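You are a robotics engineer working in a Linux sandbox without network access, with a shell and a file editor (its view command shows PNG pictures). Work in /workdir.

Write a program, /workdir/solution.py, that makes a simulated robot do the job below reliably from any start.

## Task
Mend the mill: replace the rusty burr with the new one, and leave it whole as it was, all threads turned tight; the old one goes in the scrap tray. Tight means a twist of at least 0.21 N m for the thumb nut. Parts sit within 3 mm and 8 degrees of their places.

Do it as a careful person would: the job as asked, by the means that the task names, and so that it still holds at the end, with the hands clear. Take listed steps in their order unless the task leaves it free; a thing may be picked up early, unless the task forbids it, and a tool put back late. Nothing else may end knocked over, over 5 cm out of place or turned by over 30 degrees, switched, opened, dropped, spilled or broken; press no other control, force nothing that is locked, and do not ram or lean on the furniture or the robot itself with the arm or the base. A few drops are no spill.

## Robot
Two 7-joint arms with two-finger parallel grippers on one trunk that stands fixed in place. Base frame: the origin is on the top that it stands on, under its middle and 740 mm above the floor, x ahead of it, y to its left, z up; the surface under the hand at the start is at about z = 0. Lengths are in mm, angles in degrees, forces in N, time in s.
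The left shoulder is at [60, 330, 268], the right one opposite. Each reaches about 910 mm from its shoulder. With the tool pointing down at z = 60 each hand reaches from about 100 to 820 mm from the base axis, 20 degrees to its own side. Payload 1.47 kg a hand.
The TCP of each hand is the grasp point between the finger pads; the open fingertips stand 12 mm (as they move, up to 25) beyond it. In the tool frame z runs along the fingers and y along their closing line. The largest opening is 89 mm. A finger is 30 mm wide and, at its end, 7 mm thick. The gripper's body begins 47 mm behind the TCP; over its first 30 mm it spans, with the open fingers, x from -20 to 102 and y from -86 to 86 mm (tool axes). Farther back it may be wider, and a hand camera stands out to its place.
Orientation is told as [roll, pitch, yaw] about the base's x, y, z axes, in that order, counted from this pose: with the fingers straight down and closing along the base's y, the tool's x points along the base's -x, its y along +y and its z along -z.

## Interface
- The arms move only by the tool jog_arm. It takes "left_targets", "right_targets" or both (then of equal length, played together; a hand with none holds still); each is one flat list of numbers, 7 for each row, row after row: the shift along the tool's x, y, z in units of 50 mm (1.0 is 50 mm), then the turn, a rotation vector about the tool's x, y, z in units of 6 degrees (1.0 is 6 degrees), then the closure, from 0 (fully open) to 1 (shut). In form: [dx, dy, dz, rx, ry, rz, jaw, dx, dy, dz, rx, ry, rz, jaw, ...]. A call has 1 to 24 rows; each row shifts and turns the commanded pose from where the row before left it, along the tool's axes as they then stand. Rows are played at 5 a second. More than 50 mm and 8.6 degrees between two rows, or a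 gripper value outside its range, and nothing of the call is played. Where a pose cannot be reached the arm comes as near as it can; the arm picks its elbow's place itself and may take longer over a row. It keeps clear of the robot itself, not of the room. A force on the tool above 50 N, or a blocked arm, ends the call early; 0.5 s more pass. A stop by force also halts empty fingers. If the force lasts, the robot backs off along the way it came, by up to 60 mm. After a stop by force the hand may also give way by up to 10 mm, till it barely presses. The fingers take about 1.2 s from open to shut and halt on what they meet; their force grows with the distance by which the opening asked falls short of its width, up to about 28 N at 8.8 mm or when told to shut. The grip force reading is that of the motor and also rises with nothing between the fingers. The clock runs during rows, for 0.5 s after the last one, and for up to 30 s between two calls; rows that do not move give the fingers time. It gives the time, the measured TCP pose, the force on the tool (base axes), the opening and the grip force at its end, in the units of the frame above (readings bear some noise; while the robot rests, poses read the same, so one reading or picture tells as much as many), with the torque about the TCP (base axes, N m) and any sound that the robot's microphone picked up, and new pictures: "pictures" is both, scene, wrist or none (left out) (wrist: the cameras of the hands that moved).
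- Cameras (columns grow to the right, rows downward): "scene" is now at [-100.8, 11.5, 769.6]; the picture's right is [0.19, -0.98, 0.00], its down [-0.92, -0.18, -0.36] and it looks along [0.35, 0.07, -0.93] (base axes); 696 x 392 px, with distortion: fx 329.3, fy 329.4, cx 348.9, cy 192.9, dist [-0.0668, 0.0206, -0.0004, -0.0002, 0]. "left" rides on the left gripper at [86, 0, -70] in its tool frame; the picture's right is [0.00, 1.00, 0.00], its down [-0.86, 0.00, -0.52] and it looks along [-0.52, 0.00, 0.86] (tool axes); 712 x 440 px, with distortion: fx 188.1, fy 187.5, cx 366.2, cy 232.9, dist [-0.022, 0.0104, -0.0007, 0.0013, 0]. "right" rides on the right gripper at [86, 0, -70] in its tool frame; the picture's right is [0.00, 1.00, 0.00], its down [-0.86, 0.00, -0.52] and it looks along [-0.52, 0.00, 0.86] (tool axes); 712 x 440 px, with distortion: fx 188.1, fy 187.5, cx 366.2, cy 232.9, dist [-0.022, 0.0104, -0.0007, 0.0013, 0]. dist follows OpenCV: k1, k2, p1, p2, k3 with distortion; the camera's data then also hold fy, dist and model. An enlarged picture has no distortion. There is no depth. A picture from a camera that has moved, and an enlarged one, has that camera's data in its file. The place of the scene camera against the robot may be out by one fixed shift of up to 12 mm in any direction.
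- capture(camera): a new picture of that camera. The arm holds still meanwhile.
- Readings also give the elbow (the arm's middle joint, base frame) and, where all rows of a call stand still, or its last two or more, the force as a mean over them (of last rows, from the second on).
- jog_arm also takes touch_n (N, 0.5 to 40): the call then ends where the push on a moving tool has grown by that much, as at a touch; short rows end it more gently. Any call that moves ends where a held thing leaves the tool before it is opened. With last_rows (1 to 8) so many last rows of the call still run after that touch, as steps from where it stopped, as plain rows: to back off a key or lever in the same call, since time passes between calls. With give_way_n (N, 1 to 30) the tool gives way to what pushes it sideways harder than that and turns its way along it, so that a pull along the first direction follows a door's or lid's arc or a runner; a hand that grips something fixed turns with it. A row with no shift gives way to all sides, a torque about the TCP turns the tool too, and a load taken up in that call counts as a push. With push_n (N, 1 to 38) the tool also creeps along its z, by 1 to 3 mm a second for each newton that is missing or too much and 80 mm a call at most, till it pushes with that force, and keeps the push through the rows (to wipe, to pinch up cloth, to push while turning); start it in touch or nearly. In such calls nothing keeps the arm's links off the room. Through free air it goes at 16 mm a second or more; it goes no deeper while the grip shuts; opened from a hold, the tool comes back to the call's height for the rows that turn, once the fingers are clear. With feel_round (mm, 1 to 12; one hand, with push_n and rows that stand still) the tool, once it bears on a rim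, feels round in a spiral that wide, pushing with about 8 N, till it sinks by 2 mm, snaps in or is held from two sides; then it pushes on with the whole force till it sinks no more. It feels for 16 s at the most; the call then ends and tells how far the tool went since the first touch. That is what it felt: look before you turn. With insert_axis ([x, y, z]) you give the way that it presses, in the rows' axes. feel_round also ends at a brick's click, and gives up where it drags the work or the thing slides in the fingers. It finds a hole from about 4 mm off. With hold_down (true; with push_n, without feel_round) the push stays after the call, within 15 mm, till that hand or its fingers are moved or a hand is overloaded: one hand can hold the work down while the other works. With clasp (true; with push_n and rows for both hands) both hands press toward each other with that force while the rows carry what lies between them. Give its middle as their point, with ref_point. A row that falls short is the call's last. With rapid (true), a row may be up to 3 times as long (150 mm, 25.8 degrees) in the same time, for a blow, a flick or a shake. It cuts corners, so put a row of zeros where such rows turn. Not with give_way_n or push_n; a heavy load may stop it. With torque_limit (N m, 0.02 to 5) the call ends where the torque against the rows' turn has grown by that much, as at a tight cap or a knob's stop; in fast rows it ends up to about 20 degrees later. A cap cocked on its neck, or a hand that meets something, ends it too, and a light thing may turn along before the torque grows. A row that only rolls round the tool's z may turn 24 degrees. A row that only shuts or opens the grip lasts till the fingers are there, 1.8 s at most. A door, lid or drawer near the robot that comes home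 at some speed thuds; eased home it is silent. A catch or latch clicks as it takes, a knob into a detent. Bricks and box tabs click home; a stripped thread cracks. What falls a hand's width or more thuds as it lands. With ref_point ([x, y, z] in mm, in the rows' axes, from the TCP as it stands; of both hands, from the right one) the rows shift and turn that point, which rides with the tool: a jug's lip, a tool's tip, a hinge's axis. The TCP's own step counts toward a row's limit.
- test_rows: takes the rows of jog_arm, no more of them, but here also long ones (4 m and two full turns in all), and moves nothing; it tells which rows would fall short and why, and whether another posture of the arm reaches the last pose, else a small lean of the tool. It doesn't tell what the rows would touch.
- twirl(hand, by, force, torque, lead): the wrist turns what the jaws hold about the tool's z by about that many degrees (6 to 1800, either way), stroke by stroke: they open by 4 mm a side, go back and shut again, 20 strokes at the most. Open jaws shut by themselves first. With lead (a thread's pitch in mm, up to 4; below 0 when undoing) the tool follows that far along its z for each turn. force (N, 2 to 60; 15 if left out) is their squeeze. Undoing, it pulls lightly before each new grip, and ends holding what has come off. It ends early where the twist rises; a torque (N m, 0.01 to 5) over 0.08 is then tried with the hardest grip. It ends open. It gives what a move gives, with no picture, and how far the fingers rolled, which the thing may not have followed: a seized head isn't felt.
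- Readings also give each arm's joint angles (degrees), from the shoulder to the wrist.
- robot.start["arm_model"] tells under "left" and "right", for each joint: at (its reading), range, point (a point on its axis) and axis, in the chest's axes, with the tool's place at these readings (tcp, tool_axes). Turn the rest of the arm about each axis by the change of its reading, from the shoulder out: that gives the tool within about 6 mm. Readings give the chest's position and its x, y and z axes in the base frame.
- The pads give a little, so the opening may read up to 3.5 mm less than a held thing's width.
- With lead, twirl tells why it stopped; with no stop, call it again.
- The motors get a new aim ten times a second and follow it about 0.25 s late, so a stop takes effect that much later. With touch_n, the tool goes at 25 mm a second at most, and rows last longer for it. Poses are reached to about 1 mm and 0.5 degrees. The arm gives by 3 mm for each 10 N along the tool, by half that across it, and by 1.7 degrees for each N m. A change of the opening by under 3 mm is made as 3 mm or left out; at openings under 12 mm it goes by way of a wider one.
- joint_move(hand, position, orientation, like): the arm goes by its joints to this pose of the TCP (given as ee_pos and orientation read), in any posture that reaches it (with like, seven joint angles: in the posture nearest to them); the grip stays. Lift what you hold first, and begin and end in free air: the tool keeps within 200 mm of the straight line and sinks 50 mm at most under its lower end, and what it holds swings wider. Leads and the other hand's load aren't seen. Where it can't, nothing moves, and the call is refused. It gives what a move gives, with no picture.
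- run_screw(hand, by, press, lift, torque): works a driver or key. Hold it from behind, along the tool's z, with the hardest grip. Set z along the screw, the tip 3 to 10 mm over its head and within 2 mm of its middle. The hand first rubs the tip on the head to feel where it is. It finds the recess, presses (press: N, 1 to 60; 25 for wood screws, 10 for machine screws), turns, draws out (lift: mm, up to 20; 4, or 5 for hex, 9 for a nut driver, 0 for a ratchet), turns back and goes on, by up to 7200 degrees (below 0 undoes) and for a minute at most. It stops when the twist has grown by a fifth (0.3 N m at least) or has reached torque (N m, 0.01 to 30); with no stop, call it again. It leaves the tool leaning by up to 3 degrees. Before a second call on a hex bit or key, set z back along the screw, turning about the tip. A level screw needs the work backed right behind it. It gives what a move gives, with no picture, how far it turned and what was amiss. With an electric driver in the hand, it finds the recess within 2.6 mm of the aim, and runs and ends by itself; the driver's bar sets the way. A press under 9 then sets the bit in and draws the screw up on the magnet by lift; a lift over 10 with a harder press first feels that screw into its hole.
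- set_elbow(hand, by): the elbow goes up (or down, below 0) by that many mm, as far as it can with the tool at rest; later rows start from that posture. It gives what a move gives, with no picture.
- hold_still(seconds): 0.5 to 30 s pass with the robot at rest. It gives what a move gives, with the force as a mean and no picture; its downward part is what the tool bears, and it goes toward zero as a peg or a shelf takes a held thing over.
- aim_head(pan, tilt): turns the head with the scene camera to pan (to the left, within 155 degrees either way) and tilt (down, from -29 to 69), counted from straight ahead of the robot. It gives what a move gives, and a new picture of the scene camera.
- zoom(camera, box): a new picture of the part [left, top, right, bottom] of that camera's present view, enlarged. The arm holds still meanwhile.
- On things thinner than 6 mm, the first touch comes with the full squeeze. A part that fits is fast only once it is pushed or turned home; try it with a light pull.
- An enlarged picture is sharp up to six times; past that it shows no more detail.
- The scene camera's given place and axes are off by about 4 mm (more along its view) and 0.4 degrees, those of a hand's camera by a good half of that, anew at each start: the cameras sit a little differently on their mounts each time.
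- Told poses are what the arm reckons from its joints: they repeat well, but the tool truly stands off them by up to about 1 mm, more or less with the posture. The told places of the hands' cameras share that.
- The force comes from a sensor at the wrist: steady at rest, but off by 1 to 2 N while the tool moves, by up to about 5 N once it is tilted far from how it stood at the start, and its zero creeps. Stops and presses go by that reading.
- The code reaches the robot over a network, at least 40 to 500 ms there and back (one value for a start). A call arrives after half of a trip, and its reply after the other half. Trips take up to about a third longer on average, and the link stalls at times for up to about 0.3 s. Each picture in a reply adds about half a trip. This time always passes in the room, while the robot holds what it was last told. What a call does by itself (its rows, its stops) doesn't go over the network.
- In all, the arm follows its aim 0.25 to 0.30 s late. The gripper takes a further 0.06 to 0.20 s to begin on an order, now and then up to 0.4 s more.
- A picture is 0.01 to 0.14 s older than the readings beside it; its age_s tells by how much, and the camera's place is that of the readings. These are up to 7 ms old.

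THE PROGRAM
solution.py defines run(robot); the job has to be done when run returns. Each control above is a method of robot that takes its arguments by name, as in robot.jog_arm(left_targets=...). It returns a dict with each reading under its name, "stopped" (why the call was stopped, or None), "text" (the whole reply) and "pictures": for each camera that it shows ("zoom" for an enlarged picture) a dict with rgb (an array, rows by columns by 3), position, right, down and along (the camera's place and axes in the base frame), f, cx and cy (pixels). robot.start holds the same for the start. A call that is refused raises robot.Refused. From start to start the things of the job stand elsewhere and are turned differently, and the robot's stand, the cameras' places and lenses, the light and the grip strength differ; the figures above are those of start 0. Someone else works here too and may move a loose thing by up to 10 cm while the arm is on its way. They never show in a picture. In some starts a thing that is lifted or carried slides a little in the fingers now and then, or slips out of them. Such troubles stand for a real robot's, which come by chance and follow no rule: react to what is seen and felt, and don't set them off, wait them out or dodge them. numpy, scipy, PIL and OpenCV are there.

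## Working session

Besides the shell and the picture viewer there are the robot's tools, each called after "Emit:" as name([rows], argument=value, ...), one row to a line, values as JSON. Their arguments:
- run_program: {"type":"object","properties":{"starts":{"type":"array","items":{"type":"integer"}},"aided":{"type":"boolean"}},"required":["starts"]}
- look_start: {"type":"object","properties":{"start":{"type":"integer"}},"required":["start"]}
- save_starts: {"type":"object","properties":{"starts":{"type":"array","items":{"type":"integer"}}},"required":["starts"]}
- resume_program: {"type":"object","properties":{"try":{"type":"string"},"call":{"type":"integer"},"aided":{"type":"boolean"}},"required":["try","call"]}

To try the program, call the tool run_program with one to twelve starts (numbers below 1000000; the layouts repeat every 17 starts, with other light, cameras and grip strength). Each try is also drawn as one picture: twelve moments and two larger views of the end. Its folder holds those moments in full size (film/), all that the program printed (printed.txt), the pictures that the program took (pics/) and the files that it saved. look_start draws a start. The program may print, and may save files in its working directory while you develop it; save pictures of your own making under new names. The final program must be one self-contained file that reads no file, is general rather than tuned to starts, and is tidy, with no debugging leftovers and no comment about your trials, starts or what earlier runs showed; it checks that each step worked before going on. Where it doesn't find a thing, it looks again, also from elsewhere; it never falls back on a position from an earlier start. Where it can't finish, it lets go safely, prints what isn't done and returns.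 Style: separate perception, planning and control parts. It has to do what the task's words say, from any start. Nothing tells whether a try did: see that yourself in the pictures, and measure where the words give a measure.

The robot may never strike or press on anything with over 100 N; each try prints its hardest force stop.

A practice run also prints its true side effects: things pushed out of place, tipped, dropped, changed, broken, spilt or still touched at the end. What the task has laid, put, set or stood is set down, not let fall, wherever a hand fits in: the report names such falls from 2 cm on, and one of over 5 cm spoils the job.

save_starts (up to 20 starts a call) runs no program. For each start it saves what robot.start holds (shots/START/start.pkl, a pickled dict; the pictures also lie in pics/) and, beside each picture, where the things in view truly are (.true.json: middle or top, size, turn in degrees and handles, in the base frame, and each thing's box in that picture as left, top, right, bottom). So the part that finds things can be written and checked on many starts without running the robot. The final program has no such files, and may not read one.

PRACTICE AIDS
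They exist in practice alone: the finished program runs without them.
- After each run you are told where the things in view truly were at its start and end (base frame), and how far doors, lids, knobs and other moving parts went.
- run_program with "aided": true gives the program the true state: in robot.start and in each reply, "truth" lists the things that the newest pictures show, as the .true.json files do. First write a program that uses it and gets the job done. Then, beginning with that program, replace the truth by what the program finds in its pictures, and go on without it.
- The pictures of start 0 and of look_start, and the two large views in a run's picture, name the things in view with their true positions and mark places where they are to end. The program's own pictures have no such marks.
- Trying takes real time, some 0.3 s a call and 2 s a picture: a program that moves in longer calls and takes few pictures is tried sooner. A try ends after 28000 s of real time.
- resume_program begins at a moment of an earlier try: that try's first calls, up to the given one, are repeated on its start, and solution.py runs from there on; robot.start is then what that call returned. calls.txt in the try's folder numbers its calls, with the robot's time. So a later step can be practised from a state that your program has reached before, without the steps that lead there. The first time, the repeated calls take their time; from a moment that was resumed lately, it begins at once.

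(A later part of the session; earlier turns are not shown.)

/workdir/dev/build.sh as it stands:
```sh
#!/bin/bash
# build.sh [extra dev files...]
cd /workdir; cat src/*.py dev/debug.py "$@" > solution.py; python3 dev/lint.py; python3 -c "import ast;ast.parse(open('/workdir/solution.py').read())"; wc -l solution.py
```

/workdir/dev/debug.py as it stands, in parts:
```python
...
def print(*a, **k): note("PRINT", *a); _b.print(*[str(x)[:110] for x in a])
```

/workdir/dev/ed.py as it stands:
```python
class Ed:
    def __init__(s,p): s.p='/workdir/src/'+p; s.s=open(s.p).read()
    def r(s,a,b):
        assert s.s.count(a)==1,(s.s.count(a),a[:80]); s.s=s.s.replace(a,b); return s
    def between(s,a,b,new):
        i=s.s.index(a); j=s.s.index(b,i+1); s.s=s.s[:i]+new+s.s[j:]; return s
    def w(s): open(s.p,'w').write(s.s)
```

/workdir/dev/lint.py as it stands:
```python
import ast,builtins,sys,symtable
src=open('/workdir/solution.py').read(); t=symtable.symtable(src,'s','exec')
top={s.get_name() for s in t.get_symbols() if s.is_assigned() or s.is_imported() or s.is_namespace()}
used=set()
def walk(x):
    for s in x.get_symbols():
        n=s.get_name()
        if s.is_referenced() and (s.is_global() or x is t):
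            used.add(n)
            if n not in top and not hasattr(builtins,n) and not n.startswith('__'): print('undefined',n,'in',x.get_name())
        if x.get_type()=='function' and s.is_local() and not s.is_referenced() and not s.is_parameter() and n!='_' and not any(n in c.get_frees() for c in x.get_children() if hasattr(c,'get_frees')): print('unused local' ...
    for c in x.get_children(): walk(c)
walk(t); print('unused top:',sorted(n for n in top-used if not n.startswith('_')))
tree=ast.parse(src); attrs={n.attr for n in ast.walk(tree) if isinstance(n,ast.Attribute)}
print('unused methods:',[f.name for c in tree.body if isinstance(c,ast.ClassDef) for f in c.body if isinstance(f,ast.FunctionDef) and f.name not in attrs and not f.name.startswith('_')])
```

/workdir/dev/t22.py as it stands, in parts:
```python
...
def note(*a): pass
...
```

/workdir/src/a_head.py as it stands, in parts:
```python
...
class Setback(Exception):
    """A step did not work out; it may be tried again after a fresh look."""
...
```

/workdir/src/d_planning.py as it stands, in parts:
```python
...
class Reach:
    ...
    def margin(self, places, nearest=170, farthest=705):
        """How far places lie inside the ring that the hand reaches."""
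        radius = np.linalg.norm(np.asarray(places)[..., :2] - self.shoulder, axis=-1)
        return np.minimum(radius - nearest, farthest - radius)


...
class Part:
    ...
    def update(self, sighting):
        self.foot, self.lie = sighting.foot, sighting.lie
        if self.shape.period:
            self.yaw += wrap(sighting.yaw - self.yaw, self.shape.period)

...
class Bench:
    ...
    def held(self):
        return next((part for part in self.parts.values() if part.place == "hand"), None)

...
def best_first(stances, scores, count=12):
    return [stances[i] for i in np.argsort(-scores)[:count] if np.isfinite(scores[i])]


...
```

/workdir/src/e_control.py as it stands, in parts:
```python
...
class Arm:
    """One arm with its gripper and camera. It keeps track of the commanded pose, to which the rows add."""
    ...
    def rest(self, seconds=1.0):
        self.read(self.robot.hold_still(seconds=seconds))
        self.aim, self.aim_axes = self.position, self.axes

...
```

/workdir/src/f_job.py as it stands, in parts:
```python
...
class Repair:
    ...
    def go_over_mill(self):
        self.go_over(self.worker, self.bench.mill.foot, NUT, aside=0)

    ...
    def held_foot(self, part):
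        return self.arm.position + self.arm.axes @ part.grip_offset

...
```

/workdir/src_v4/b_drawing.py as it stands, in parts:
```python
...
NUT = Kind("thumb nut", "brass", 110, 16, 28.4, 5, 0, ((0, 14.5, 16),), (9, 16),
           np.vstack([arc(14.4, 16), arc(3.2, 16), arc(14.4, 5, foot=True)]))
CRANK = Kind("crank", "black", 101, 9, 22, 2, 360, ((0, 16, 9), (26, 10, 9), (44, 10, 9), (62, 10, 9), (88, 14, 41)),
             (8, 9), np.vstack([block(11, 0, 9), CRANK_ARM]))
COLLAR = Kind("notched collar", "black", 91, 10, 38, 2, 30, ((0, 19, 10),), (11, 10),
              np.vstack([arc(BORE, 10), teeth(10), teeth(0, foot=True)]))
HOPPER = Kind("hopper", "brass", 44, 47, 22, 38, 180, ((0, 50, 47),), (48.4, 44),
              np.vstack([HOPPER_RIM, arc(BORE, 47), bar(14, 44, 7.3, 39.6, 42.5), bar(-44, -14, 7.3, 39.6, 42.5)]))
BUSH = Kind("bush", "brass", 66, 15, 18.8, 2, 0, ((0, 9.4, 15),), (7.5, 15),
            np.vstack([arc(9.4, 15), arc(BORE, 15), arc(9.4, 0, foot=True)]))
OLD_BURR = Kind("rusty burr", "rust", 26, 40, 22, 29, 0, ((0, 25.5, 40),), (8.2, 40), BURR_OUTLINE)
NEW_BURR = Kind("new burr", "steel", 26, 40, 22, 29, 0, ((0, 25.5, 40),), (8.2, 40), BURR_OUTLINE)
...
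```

View /tmp/a.png

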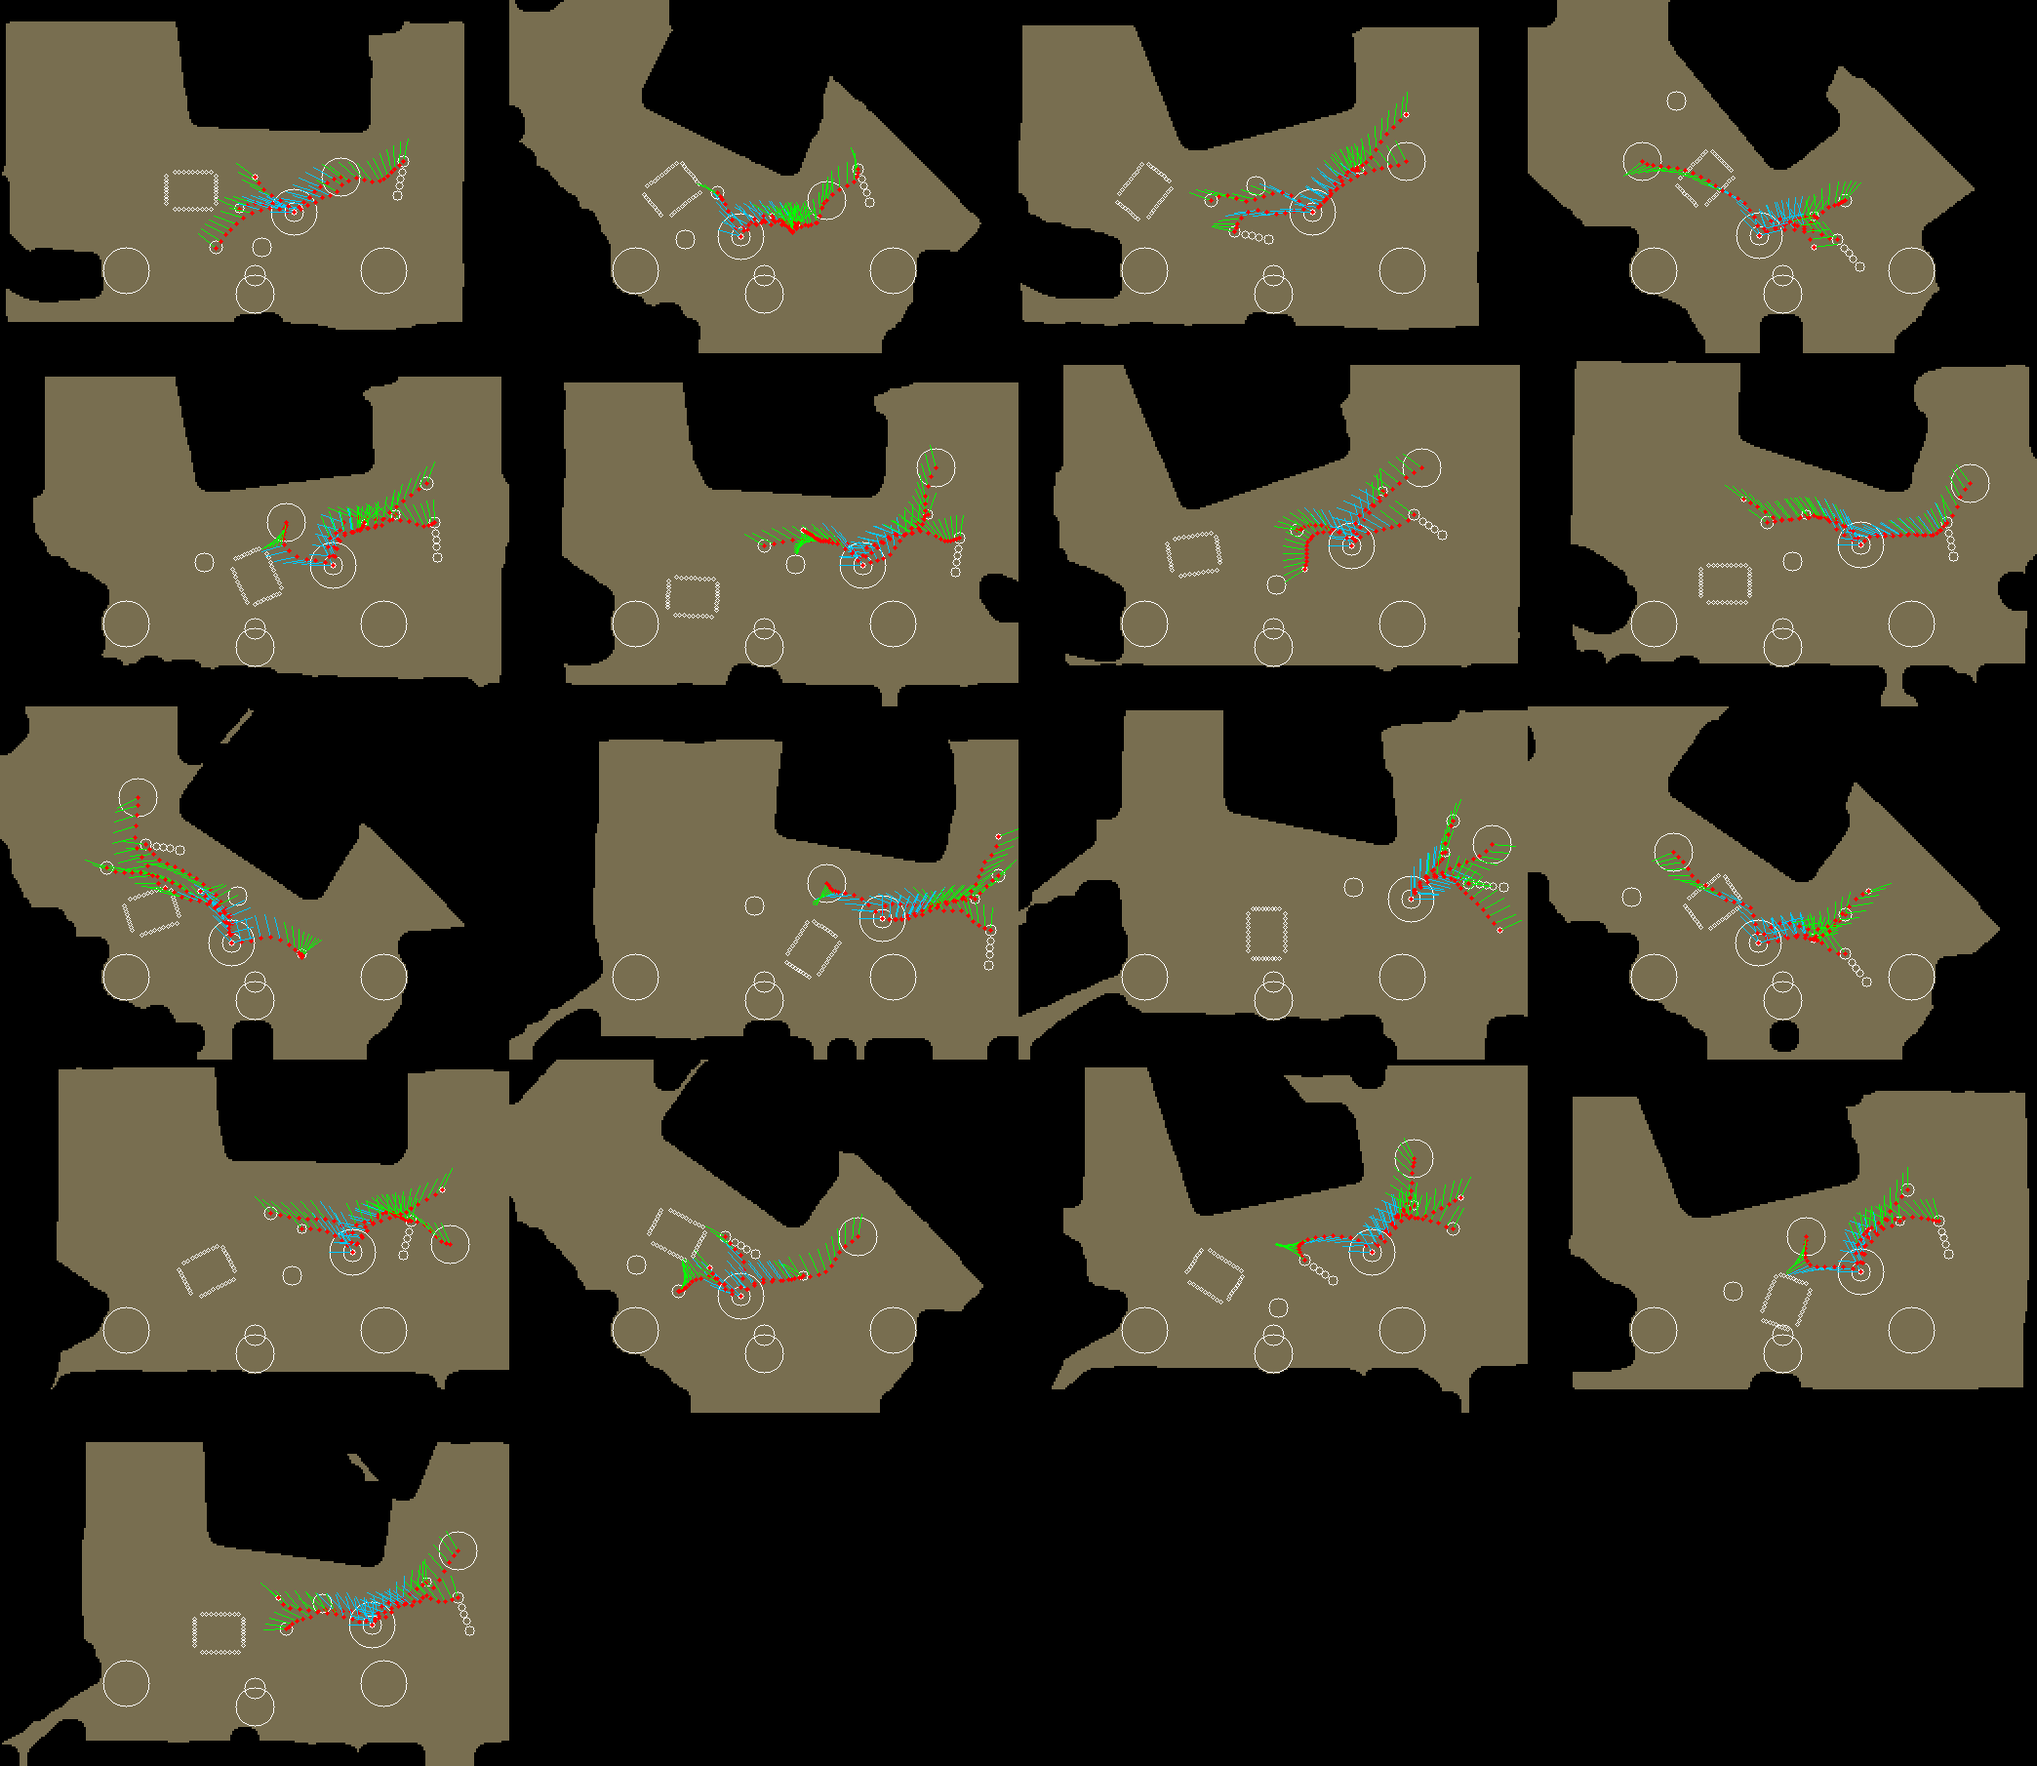

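```bash
cd /workdir; dev/build.sh | grep -v "unused local"
```

```text
unused top: ['CRANK_SOLIDS', 'restored', 'true']
unused methods: []
1861 solution.py
```

Emit:
run_program(starts=[3,15,8,10], aided=true)

```text
start 3: the program ran to its end; ended at 753 s after 488 calls; force stops 0; side effects: none; picture: runs/039_start3/film.png
truly, at the start (base frame, mm): new burr middle [479.0, 273.0, 20.0], turned 60.0 degrees; brass hopper middle [150.0, 62.0, 68.0], turned -135.0 degrees; notched collar middle [150.0, 62.0, 96.0], turned -135.0 degrees; mill crank middle [118.0, 30.0, 121.0], turned -135.0 degrees; thumb nut middle [150.0, 62.0, 118.0], turned -135.0 degrees; rusty burr middle [150.0, 62.0, 46.0], turned -135.0 degrees; scrap tray top [279.0, 200.0, 4.0], turned -46.0 degrees; leaflet middle [524.0, 65.0, 133.0], turned -141.0 degrees; scrap tray middle [279.0, 200.0, 13.0], turned -46.0 degrees
truly, at the end (base frame, mm): new burr middle [150.0, 62.0, 46.0], turned -52.0 degrees; brass bush middle [150.0, 62.0, 74.0], turned -143.0 degrees; brass hopper middle [150.0, 62.0, 68.0], turned -135.0 degrees; notched collar middle [150.0, 62.0, 96.0], turned -135.0 degrees; mill crank middle [118.0, 31.0, 121.0], turned -137.0 degrees; thumb nut middle [150.0, 62.0, 118.0], turned -81.0 degrees; rusty burr middle [281.0, 201.0, 24.0], turned -91.0 degrees; scrap tray top [279.0, 200.0, 4.0], turned -46.0 degrees; scrap tray middle [279.0, 200.0, 13.0], turned -46.0 degrees; leaflet middle [524.0, 65.0, 133.0], turned -141.0 degrees
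The mill is mended.

start 15: the program ran to its end; ended at 791 s after 434 calls; force stops 0; side effects: none; picture: runs/039_start15/film.png
truly, at the start (base frame, mm): new burr middle [167.0, 118.0, 20.0], turned 39.0 degrees; brass hopper middle [212.0, -200.0, 68.0], turned -90.0 degrees; notched collar middle [212.0, -200.0, 96.0], turned -90.0 degrees; mill crank middle [212.0, -245.0, 121.0], turned -90.0 degrees; thumb nut middle [212.0, -200.0, 118.0], turned -90.0 degrees; rusty burr middle [212.0, -200.0, 46.0], turned -90.0 degrees; scrap tray top [140.0, -18.0, 4.0], turned -22.0 degrees; leaflet middle [501.0, 39.0, 133.0], turned -76.0 degrees; scrap tray middle [140.0, -18.0, 13.0], turned -22.0 degrees
truly, at the end (base frame, mm): new burr middle [212.0, -200.0, 46.0], turned -22.0 degrees; brass hopper middle [212.0, -200.0, 68.0], turned -90.0 degrees; notched collar middle [212.0, -200.0, 96.0], turned -93.0 degrees; mill crank middle [211.0, -245.0, 121.0], turned -92.0 degrees; thumb nut middle [212.0, -200.0, 118.0], turned 104.0 degrees; rusty burr middle [143.0, -16.0, 24.0], turned -83.0 degrees; scrap tray top [140.0, -18.0, 4.0], turned -22.0 degrees; scrap tray middle [140.0, -18.0, 13.0], turned -22.0 degrees
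The mill is mended.

start 8: the program ran to its end; ended at 887 s after 523 calls; force stops 0; side effects: none; picture: runs/039_start8/film.png
truly, at the start (base frame, mm): new burr middle [266.0, 41.0, 20.0], turned -126.0 degrees; brass hopper middle [150.0, 62.0, 68.0], turned -135.0 degrees; notched collar middle [150.0, 62.0, 96.0], turned -135.0 degrees; mill crank middle [118.0, 30.0, 121.0], turned -135.0 degrees; thumb nut middle [150.0, 62.0, 118.0], turned -135.0 degrees; rusty burr middle [150.0, 62.0, 46.0], turned -135.0 degrees; scrap tray top [227.0, 261.0, 4.0], turned 108.0 degrees; leaflet middle [451.0, -32.0, 133.0], turned -124.0 degrees; scrap tray middle [227.0, 261.0, 13.0], turned 108.0 degrees
truly, at the end (base frame, mm): new burr middle [150.0, 62.0, 46.0], turned -142.0 degrees; brass bush middle [150.0, 62.0, 74.0], turned -142.0 degrees; brass hopper middle [150.0, 62.0, 68.0], turned -136.0 degrees; notched collar middle [150.0, 62.0, 96.0], turned -137.0 degrees; mill crank middle [117.0, 32.0, 121.0], turned -137.0 degrees; thumb nut middle [150.0, 62.0, 118.0], turned -83.0 degrees; rusty burr middle [245.0, 240.0, 24.0], turned -104.0 degrees; scrap tray top [227.0, 261.0, 4.0], turned 108.0 degrees; scrap tray middle [227.0, 261.0, 13.0], turned 108.0 degrees; leaflet middle [451.0, -32.0, 133.0], turned -124.0 degrees
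Setback: stopped in row 11 (left hand): the held thing left the tool; the commanded pose is now the measured one
Setback: stopped in row 13 (left hand): the held thing left the tool; the commanded pose is now the measured one
The mill is mended.

start 10: the program ran to its end; ended at 707 s after 437 calls; force stops 0; side effects: none; picture: runs/039_start10/film.png
truly, at the start (base frame, mm): new burr middle [278.0, -192.0, 20.0], turned -179.0 degrees; brass bush middle [262.0, -350.0, 74.0], turned -90.0 degrees; brass hopper middle [262.0, -350.0, 68.0], turned -90.0 degrees; notched collar middle [262.0, -350.0, 96.0], turned -90.0 degrees; mill crank middle [262.0, -395.0, 121.0], turned -90.0 degrees; thumb nut middle [262.0, -350.0, 118.0], turned -90.0 degrees; rusty burr middle [262.0, -350.0, 46.0], turned -90.0 degrees; scrap tray top [160.0, 25.0, 4.0], turned -179.0 degrees; leaflet middle [529.0, -116.0, 133.0], turned -102.0 degrees
truly, at the end (base frame, mm): new burr middle [262.0, -350.0, 46.0], turned 127.0 degrees; brass bush middle [262.0, -351.0, 74.0], turned -89.0 degrees; brass hopper middle [262.0, -350.0, 68.0], turned -90.0 degrees; notched collar middle [262.0, -350.0, 96.0], turned -91.0 degrees; mill crank middle [261.0, -395.0, 121.0], turned -92.0 degrees; thumb nut middle [262.0, -350.0, 118.0], turned 115.0 degrees; rusty burr middle [163.0, 25.0, 24.0], turned -60.0 degrees; scrap tray top [161.0, 25.0, 4.0], turned -179.0 degrees; scrap tray middle [161.0, 25.0, 13.0], turned -179.0 degrees
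The mill is mended.
```

```bash
cd /workdir/runs; cp -r ../src ../src_v5; grep -v "twist\|between\|==" 039_start8/log.txt | cut -c1-150 | head -100; grep -h "test:\|REFUSED\|no route" 039_*/log.txt | cut -c1-200 | head -20
```

```text
[12 c9] survey 3 [153.46  68.06  -0.11] [228.8 265.6   0. ] [269.55  47.04   0.  ]
[31 c15] way thumb nut False 10 19.75 [ 48. -39.  22. 157.  15.  61.  62.]
[35 c20] way thumb nut False 2 44.58 [ 68. -35.   3. 156.   2.  59.  74.]
[50 c37] mill left [149.59  61.68   0.  ] [-1.34  1.16  0.02] 0.10 4 (-296.19 -146.19)
[53 c40] way thumb nut False 4 42.85 [ 72. -35.  -1. 156.  -1.  59.  87.]
[70 c57] mill left [149.59  61.65   0.  ] [ 0.16 -0.02  0.  ] 0.05 5 (-296.19 -146.19)
[74 c60] way thumb nut False 4 42.83 [ 72. -35.   0. 156.   0.  59.  86.]
[210 c138] lift thumb nut [-0.29 -0.19 34.3 ] -10.90
[222 c143] way thumb nut True 18 17.76 [ 59.  13.  23. 131.  -8.  37.  36.]
[227 c146] set down thumb nut [ 120.03 -120.34   34.3   127.59] True 1.70
[236 c151] way crank False 15 26.10 [ 64. -35.   6. 156.   5.  59. 112.]
[240 c154] lift crank [-0.33  0.32 27.5 ] 0.00
[248 c157] way crank True 18 -3.11 [ 28.  -8. -20. 154.  -5.  34.  93.]
[254 c160] set down crank [399.74 280.37  27.5  261.63] True -1.60
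[264 c165] way notched collar False 17 38.14 [ 49. -35.  23. 158.  15.  56.  74.]
[270 c169] lift notched collar [-0.23  0.17 26.4 ] -30.00
[279 c172] way notched collar True 20 25.86 [ 18. -17. -32. 165. -18.  31.  73.]
[284 c175] set down notched collar [339.92 380.27  26.4  250.12] True 0.10
[294 c180] way hopper False 21 42.83 [ 30. -43.  40. 157.  30.  62.  91.]
[303 c185] lift hopper [-0.65 -0.21 63.  ] 0.00
[313 c188] way hopper True 21 31.11 [ 32.  11. -28. 129.   8.  42. 114.]
[319 c191] set down hopper [519.9  300.68  63.   296.27] True 0.30
[332 c197] way bush False 21 8.81 [ 52. -35.  19. 158.  13.  56. -14.]
[339 c201] lift bush [ 0.53  0.42 28.  ] -120.00
[344 c204]   STOP stopped in row 11 (left hand): the held thing left the tool; the commanded pose is now the measured one
[344 c204] PRINT Setback: stopped in row 11 (left hand): the held thing left the tool; the commanded pose is now the measured one
[346 c205] lost bush [149.39  60.85 110.1 ]
[355 c210] way bush False 11 21.24 [ 53. -35.  19. 159.  13.  56.  64.]
[358 c213] on spindle bush Sighting(foot=array([149.59,  61.65,  66.61]), yaw=np.float64(224.70104428289136), pitch=np.float64(0.0), support=0.7333333
[363 c215] way bush False 11 8.81 [ 85. -34. -13. 159.  -9.  55.   4.]
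[371 c219] lift bush [ 0.26  0.44 26.69] -120.00
[379 c223] way bush True 7 9.12 [ 71.   5.   5. 143.  -0.  32.   0.]
[383 c225] set down bush [160.37 -59.64  26.69 104.38] True 0.51
[390 c230] way rusty burr False 8 8.81 [ 68. -34.   3. 159.   2.  55.  -6.]
[397 c233] lift rusty burr [-0.37 -0.12 53.3 ] -120.00
[401 c235]   STOP stopped in row 13 (left hand): the held thing left the tool; the commanded pose is now the measured one
[401 c235] PRINT Setback: stopped in row 13 (left hand): the held thing left the tool; the commanded pose is now the measured one
[402 c236] lost rusty burr [149.5   62.28  77.6 ]
[412 c241] way rusty burr False 11 21.07 [ 51. -35.  20. 158.  14.  56.  64.]
[414 c244] on spindle rusty burr Sighting(foot=array([149.59,  61.65,  26.35]), yaw=np.float64(224.70104428289136), pitch=np.float64(0.0), support=0.7
[420 c246] way rusty burr False 11 8.81 [ 84. -34. -12. 159.  -8.  55.   3.]
[428 c250] lift rusty burr [-0.05 -0.72 54.05] -120.00
[438 c253] way rusty burr True 13 8.37 [ 33. -49. -13. 179. -12.  50.   3.]
[440 c256] tray ([230.  258.8   0. ] 0.71)
[443 c258] way rusty burr True 2 92.16 [ 26. -47.   1. 178.   1.  48.  -4.]
[444 c260] tray ([229.6 258.4   0. ] 0.73)
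[448 c262] set down rusty burr [244.09 239.7   58.05 150.  ] True 0.65
[456 c266] way new burr False 15 3.90 [ 17. -21.  35. 146.  16.  53.  71.]
[460 c270] spot new burr ([266.27  40.62   0.  ] [-3.28 -6.41  0.  ] 0.00 0.92 None)
[462 c272] way new burr False 2 1.85 [ 51. -17.   3. 146.   1.  51.  84.]
[472 c279] lift new burr [-0.55 -0.04 53.8 ] -150.00
[476 c281] way new burr True 7 1.85 [ 62. -36.   9. 156.   6.  60.  80.]
[478 c283] over new burr [-0.44 -0.15]
[486 c285] seat new burr True [-0.14 -0.75  0.2 ] [ 0.1 -0.1 -1.4]
[496 c291] way bush False 13 26.26 [ 75.  -8.   0. 137.   0.  50.  -0.]
[497 c293] spot bush ([160.64 -59.5    0.  ] [ 0.35 -0.03  0.  ] 0.00 0.95 None)
[501 c296] way bush False 2 34.74 [ 75.  -8.   0. 137.   0.  50.   0.]
[512 c303] lift bush [ 0.01 -0.01 27.6 ] -120.00
[516 c305] way bush True 7 8.80 [ 72. -33.   0. 159.   0.  55.  -4.]
[517 c306] over bush [ 0.22 -0.15]
[523 c308] seat bush True [ 0.22 -0.45  0.1 ] [-0.2  0.1  1. ]
[536 c314] way hopper False 21 27.06 [ 22.   4. -19. 125.   2.  52. 119.]
[538 c317] spot hopper ([520.52 300.8    0.  ] [ 0.47 -0.22  0.  ] 115.73 0.75 None)
[542 c320] way hopper False 2 48.50 [ 15.   3. -11. 125.   1.  52. 119.]
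[554 c328] lift hopper [-0.09  0.13 62.6 ] -1.41
[560 c330] way hopper True 21 23.00 [ 53. -38.  16. 154.  11.  64. 105.]
[563 c332] over hopper [-0.16 -0.  ]
[570 c334] seat hopper True [ 0.04 -0.    0.3 ] [ 0.   0.  -1.5]
[572 c337] bridge 0.33
[572 c337] align hopper -136.69 -1.39
[581 c341] way notched collar False 21 56.92 [ 28. -40. -38. 157. -27.  60.  82.]
[585 c345] spot notched collar ([339.62 380.33   0.  ] [0.23 0.37 0.  ] 12.08 0.67 None)
[587 c347] way notched collar False 2 81.14 [-11. -33.   1. 158.   0.  55.  62.]
[598 c354] lift notched collar [ 0.57  0.06 27.5 ] -30.30
[605 c356] way notched collar True 20 29.09 [ 41. -38.  30. 158.  22.  58.  68.]
[608 c358] over notched collar [-0.62  0.43]
[612 c360] seat notched collar True [-0.22  0.43  0.1 ] [-0.1 -0.8  0.7]
[615 c363] align notched collar -134.37 0.93
[623 c367] way crank False 17 38.14 [ 30. -20. -20. 148.  -9.  52.  98.]
[626 c370] spot crank ([399.38 279.26   0.  ] [-0.55  0.47  0.  ] 261.35 0.93 None)
[630 c372] way crank False 2 46.23 [  7. -19.   1. 148.   0.  51.  90.]
[642 c379] lift crank [-0.9  -0.06 27.2 ] 0.22
[648 c381] way crank True 18 1.34 [ 45. -38.  26. 158.  18.  58. 104.]
[650 c383] over crank [-0.23 -0.37]
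[654 c385] seat crank True [-0.03 -0.17 -0.  ] [-0.4  0.3  0.3]
[664 c391] way thumb nut False 15 26.10 [ 82.   1.   1. 124.   0.  55.  30.]
[666 c393] spot thumb nut ([ 119.74 -119.68    0.  ] [-0.62  0.79  0.  ] 0.00 0.83 None)
[669 c396] way thumb nut False 2 59.80 [ 82.   1.   1. 125.   0.  55.  30.]
[681 c403] lift thumb nut [-0.02 -0.02 29.6 ] -10.90
[689 c406] way thumb nut True 19 18.01 [ 84. -34. -12. 158.  -8.  56. 113.]
[692 c408] over thumb nut [ 0.39 -0.34]
[694 c410] seat thumb nut True [0.09 0.06 0.2 ] [-0.3 -0.2  0.7]
[861 c502] way thumb nut False 10 12.37 [ 53. -37.  17. 156.  12.  60.  65.]
[871 c512] fastened ((109.90 0.88) None (109.57 0.97)) -1.76
[879 c516] way rusty burr False 18 52.84 [ 54. -78. -23. 171. -22.  87.  24.]
[882 c519] tray ([227.6 261.2   0. ] 0.96)
[884 c521] spot rusty burr ([244.82 239.34   4.  ] [-0.44 -0.93  0.  ] 0.00 0.89 None)
[887 c523] PRINT The mill is mended.
```

View /workdir/runs/039_start8/film.png

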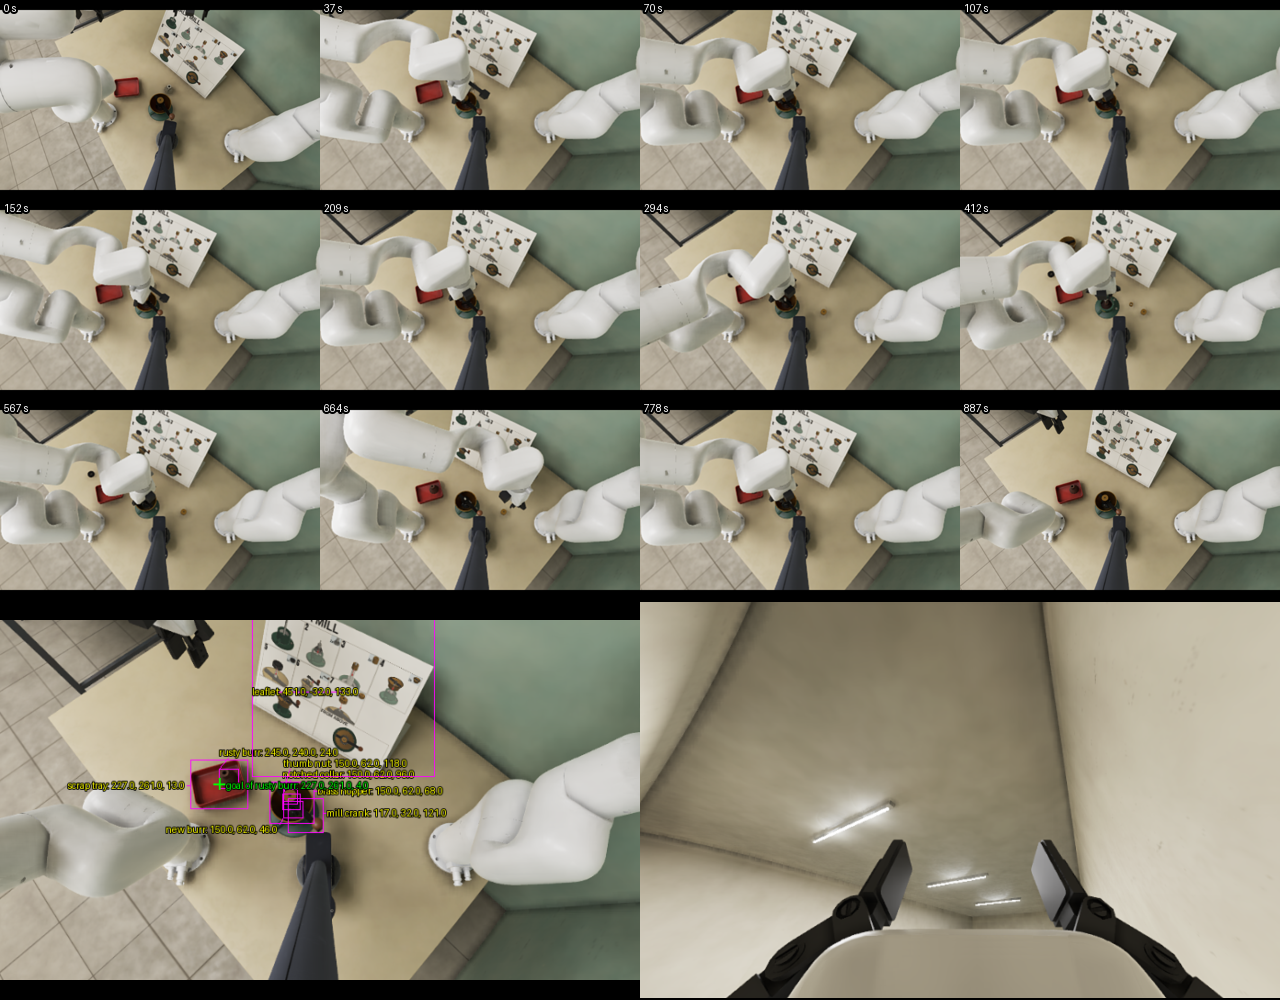

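```bash
cd /workdir/dev; python3 - <<'E'
from ed import Ed
Ed('d_planning.py').r('''+ np.minimum(reach.margin(stances), 30)
    return best_first(stances, scores - 0.3 * np''','''+ 3 * np.minimum(reach.margin(stances), 10)
    return best_first(stances, scores - 0.5 * np''').w()
E
cat > h_chaos.py <<'E'
# practice only: lets go of the held part at random moments, to exercise the recovery
P_DROP, MAX_DROPS, SALT, ONLY = 0.22, 8, 0, None
_NAMES = {NUT: "thumb nut", CRANK: "mill crank", COLLAR: "notched collar", HOPPER: "brass hopper", BUSH: "brass bush", OLD_BURR: "rusty burr", NEW_BURR: "new burr"}
_J = {}
def _truth(job, name):
    for cam in (job.arm.side, "scene"):
        t = job.robot.capture(camera=cam).get("truth") or []
        t = t.get("things", t) if isinstance(t, dict) else t
        x = next((x for x in t if x.get("name") == name), None)
        if x: return [x.get(k) for k in ("centre", "yaw", "tilt")]
_play0 = Arm.play
def _play(self, rows, **guards):
    job = _J["job"]; part = job.bench.held()
    if (part and self.jaw == 1 and len(rows) > 3 and np.abs(np.array(rows)[:, :3]).sum() > 0.3 and _J["n"] < MAX_DROPS
            and (ONLY is None or part.kind in ONLY) and _J["rng"].random() < P_DROP * (1.6 if not any(guards.values()) else 0.6)):
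        _J["n"] += 1
        k = int(_J["rng"].integers(0, min(len(rows), 24) - 1))
        rows = [list(r) for r in rows[:min(k + 3, 24)]]
        for r in rows[k:]: r[6] = 1 - (part.grip_width + 9) / 88.8
        try: _play0(self, rows, **guards)
        except Setback: pass
        self.rest(1.0)
        _play0(self, [[0, 0, 0, 0, 0, 0, 1]] * 2)
        self.rest(2.0)
        note("CHAOS", part.kind.name, "from", job.held_foot(part).round(), "opening", self.opening, "true", _truth(job, _NAMES[part.kind]))
        raise Setback("chaos: the held thing left the tool")
    return _play0(self, rows, **guards)
Arm.play = _play
_do0 = Repair.do
def _do(self):
    _J.update(job=self, n=0, rng=np.random.default_rng(int(abs(self.robot.start["right_ee_pos"][1]) * 10) + SALT))
    _do0(self)
    self.go_over_mill(); t = self.robot.capture(camera=self.arm.side).get("truth") or []
    t = t.get("things", t) if isinstance(t, dict) else t
    _b.print("tilts", {x["name"]: x.get("tilt") for x in t if x.get("tilt")})
Repair.do = _do
E
cd ..; dev/build.sh dev/h_chaos.py | grep -v "unused local"
```

```text
unused top: ['CRANK_SOLIDS', 'restored', 'true']
unused methods: []
1897 solution.py
```

Emit:
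run_program(starts=[17,18,21,26], aided=true)

```text
start 17: the program ran to its end; ended at 789 s after 528 calls; force stops 0; side effects: none; picture: runs/040_start17/film.png
truly, at the start (base frame, mm): new burr middle [105.0, -14.0, 20.0], turned -28.0 degrees; brass hopper middle [212.0, -100.0, 68.0], turned -90.0 degrees; notched collar middle [212.0, -100.0, 96.0], turned -90.0 degrees; mill crank middle [212.0, -145.0, 121.0], turned -90.0 degrees; thumb nut middle [212.0, -100.0, 118.0], turned -90.0 degrees; rusty burr middle [212.0, -100.0, 46.0], turned -90.0 degrees; scrap tray top [247.0, 167.0, 4.0], turned 88.0 degrees; leaflet middle [512.0, -68.0, 133.0], turned -92.0 degrees; scrap tray middle [247.0, 167.0, 13.0], turned 88.0 degrees
truly, at the end (base frame, mm): new burr middle [212.0, -100.0, 46.0], turned 2.0 degrees; brass bush middle [213.0, -100.0, 74.0], turned -45.0 degrees; brass hopper middle [212.0, -100.0, 68.0], turned -91.0 degrees; notched collar middle [211.0, -72.0, 95.0], turned -86.0 degrees; mill crank middle [347.0, -173.0, 21.0], turned 138.0 degrees; thumb nut middle [295.0, 17.0, 8.0], turned 133.0 degrees; rusty burr middle [247.0, 170.0, 24.0], turned -160.0 degrees; scrap tray top [247.0, 168.0, 4.0], turned 88.0 degrees; leaflet middle [512.0, -68.0, 133.0], turned -92.0 degrees; scrap tray middle [247.0, 168.0, 13.0], turned 88.0 degrees
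Setback: chaos: the held thing left the tool
Setback: chaos: the held thing left the tool
Setback: chaos: the held thing left the tool
Setback: the tray is seen at ever other places
Setback: the tray is seen at ever other places
Setback: chaos: the held thing left the tool
Setback: the fingers touched something over the bush
Setback: chaos: the held thing left the tool
Setback: chaos: the held thing left the tool
Setback: the fingers touched something over the notched collar
Setback: the fingers did not meet the notched collar
Setback: the fingers did not meet the notched collar
Setback: the fingers did not meet the notched collar
Setback: the fingers did not meet the notched collar
Setback: the fingers did not meet the notched collar
Setback: the fingers did not meet the notched collar
Not done: put on the notched collar; put on the crank; screw the thumb nut tight; check the tray
tilts {'notched collar': 5}

start 18: the program ran to its end; ended at 787 s after 504 calls; force stops 0; side effects: none; picture: runs/040_start18/film.png
truly, at the start (base frame, mm): new burr middle [146.0, 200.0, 20.0], turned -38.0 degrees; brass hopper middle [150.0, 62.0, 68.0], turned -135.0 degrees; notched collar middle [150.0, 62.0, 96.0], turned -135.0 degrees; mill crank middle [118.0, 30.0, 121.0], turned -135.0 degrees; thumb nut middle [150.0, 62.0, 118.0], turned -135.0 degrees; rusty burr middle [150.0, 62.0, 46.0], turned -135.0 degrees; scrap tray top [272.0, 233.0, 4.0], turned 127.0 degrees; leaflet middle [487.0, 76.0, 133.0], turned -116.0 degrees
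truly, at the end (base frame, mm): new burr middle [146.0, 200.0, 20.0], turned -38.0 degrees; brass bush middle [200.0, -41.0, 8.0], turned 95.0 degrees; brass hopper middle [384.0, -283.0, 24.0], turned -158.0 degrees; notched collar middle [206.0, -132.0, 5.0], turned -117.0 degrees; mill crank middle [95.0, -127.0, 21.0], turned -171.0 degrees; thumb nut middle [220.0, -99.0, 8.0], turned 28.0 degrees; rusty burr middle [257.0, 209.0, 34.0], turned -162.0 degrees; scrap tray top [271.0, 232.0, 4.0], turned 127.0 degrees; scrap tray middle [271.0, 232.0, 13.0], turned 127.0 degrees; leaflet middle [487.0, 76.0, 133.0], turned -116.0 degrees
Setback: chaos: the held thing left the tool
Setback: chaos: the held thing left the tool
Setback: the right arm fell short of its aim
Setback: the fingers touched something over the rusty burr
Setback: the fingers touched something over the rusty burr
Setback: the fingers touched something over the rusty burr
Setback: the fingers touched something over the rusty burr
Setback: the fingers touched something over the rusty burr
Setback: the fingers touched something over the rusty burr
Not done: put the rusty burr in the tray; put on the new burr; put on the bush; put on the hopper; put on the 
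tilts {'rusty burr': 39}

start 21: the program ran to its end; ended at 1097 s after 608 calls; force stops 0; side effects: none; picture: runs/040_start21/film.png
truly, at the start (base frame, mm): new burr middle [203.0, 129.0, 20.0], turned 59.0 degrees; brass hopper middle [212.0, -200.0, 68.0], turned -90.0 degrees; notched collar middle [212.0, -200.0, 96.0], turned -90.0 degrees; mill crank middle [212.0, -245.0, 121.0], turned -90.0 degrees; thumb nut middle [212.0, -200.0, 118.0], turned -90.0 degrees; rusty burr middle [212.0, -200.0, 46.0], turned -90.0 degrees; scrap tray top [165.0, -3.0, 4.0], turned -155.0 degrees; leaflet middle [513.0, -75.0, 133.0], turned -83.0 degrees; scrap tray middle [165.0, -3.0, 13.0], turned -155.0 degrees
truly, at the end (base frame, mm): new burr middle [212.0, -200.0, 46.0], turned 1.0 degrees; brass hopper middle [212.0, -200.0, 68.0], turned -90.0 degrees; notched collar middle [212.0, -200.0, 96.0], turned -150.0 degrees; mill crank middle [211.0, -245.0, 121.0], turned -92.0 degrees; thumb nut middle [212.0, -200.0, 118.0], turned -79.0 degrees; rusty burr middle [167.0, -1.0, 24.0], turned -88.0 degrees; scrap tray top [165.0, -3.0, 4.0], turned -155.0 degrees; scrap tray middle [165.0, -3.0, 13.0], turned -155.0 degrees; leaflet middle [513.0, -75.0, 133.0], turned -83.0 degrees
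Setback: stopped (right hand): the held thing left the tool; the commanded pose is now the measured one
Setback: chaos: the held thing left the tool
Setback: chaos: the held thing left the tool
Setback: chaos: the held thing left the tool
Setback: chaos: the held thing left the tool
Setback: the thumb nut did not go down on its seat
Setback: chaos: the held thing left the tool
Setback: chaos: the held thing left the tool
The mill is mended.
tilts {}

start 26: the program ran to its end; ended at 511 s after 281 calls; force stops 0; side effects: none; picture: runs/040_start26/film.png
truly, at the start (base frame, mm): new burr middle [249.0, 35.0, 20.0], turned 65.0 degrees; brass hopper middle [212.0, -300.0, 68.0], turned -90.0 degrees; notched collar middle [212.0, -300.0, 96.0], turned -90.0 degrees; mill crank middle [212.0, -345.0, 121.0], turned -90.0 degrees; thumb nut middle [212.0, -300.0, 118.0], turned -90.0 degrees; rusty burr middle [212.0, -300.0, 46.0], turned -90.0 degrees; scrap tray top [135.0, -113.0, 4.0], turned 147.0 degrees; leaflet middle [493.0, -260.0, 133.0], turned -100.0 degrees
truly, at the end (base frame, mm): new burr middle [249.0, 35.0, 20.0], turned 65.0 degrees; brass bush middle [212.0, -300.0, 74.0], turned -90.0 degrees; brass hopper middle [212.0, -300.0, 68.0], turned -90.0 degrees; notched collar middle [212.0, -300.0, 96.0], turned -90.0 degrees; mill crank middle [228.0, -497.0, 13.0], turned 167.0 degrees; thumb nut middle [300.0, -140.0, 8.0], turned 174.0 degrees; rusty burr middle [212.0, -300.0, 46.0], turned -90.0 degrees; scrap tray top [135.0, -113.0, 4.0], turned 147.0 degrees; scrap tray middle [135.0, -113.0, 13.0], turned 147.0 degrees; leaflet middle [493.0, -260.0, 133.0], turned -100.0 degrees
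Setback: chaos: the held thing left the tool
Setback: the right arm fell short of its aim
Setback: the right arm fell short of its aim
Setback: the right arm fell short of its aim
Setback: the right arm fell short of its aim
Setback: the right arm fell short of its aim
Setback: the right arm fell short of its aim
Setback: the right arm fell short of its aim
Not done: take off the crank; take off the notched collar; take off the hopper; take off the bush; put the rus
tilts {'mill crank': 80}
```

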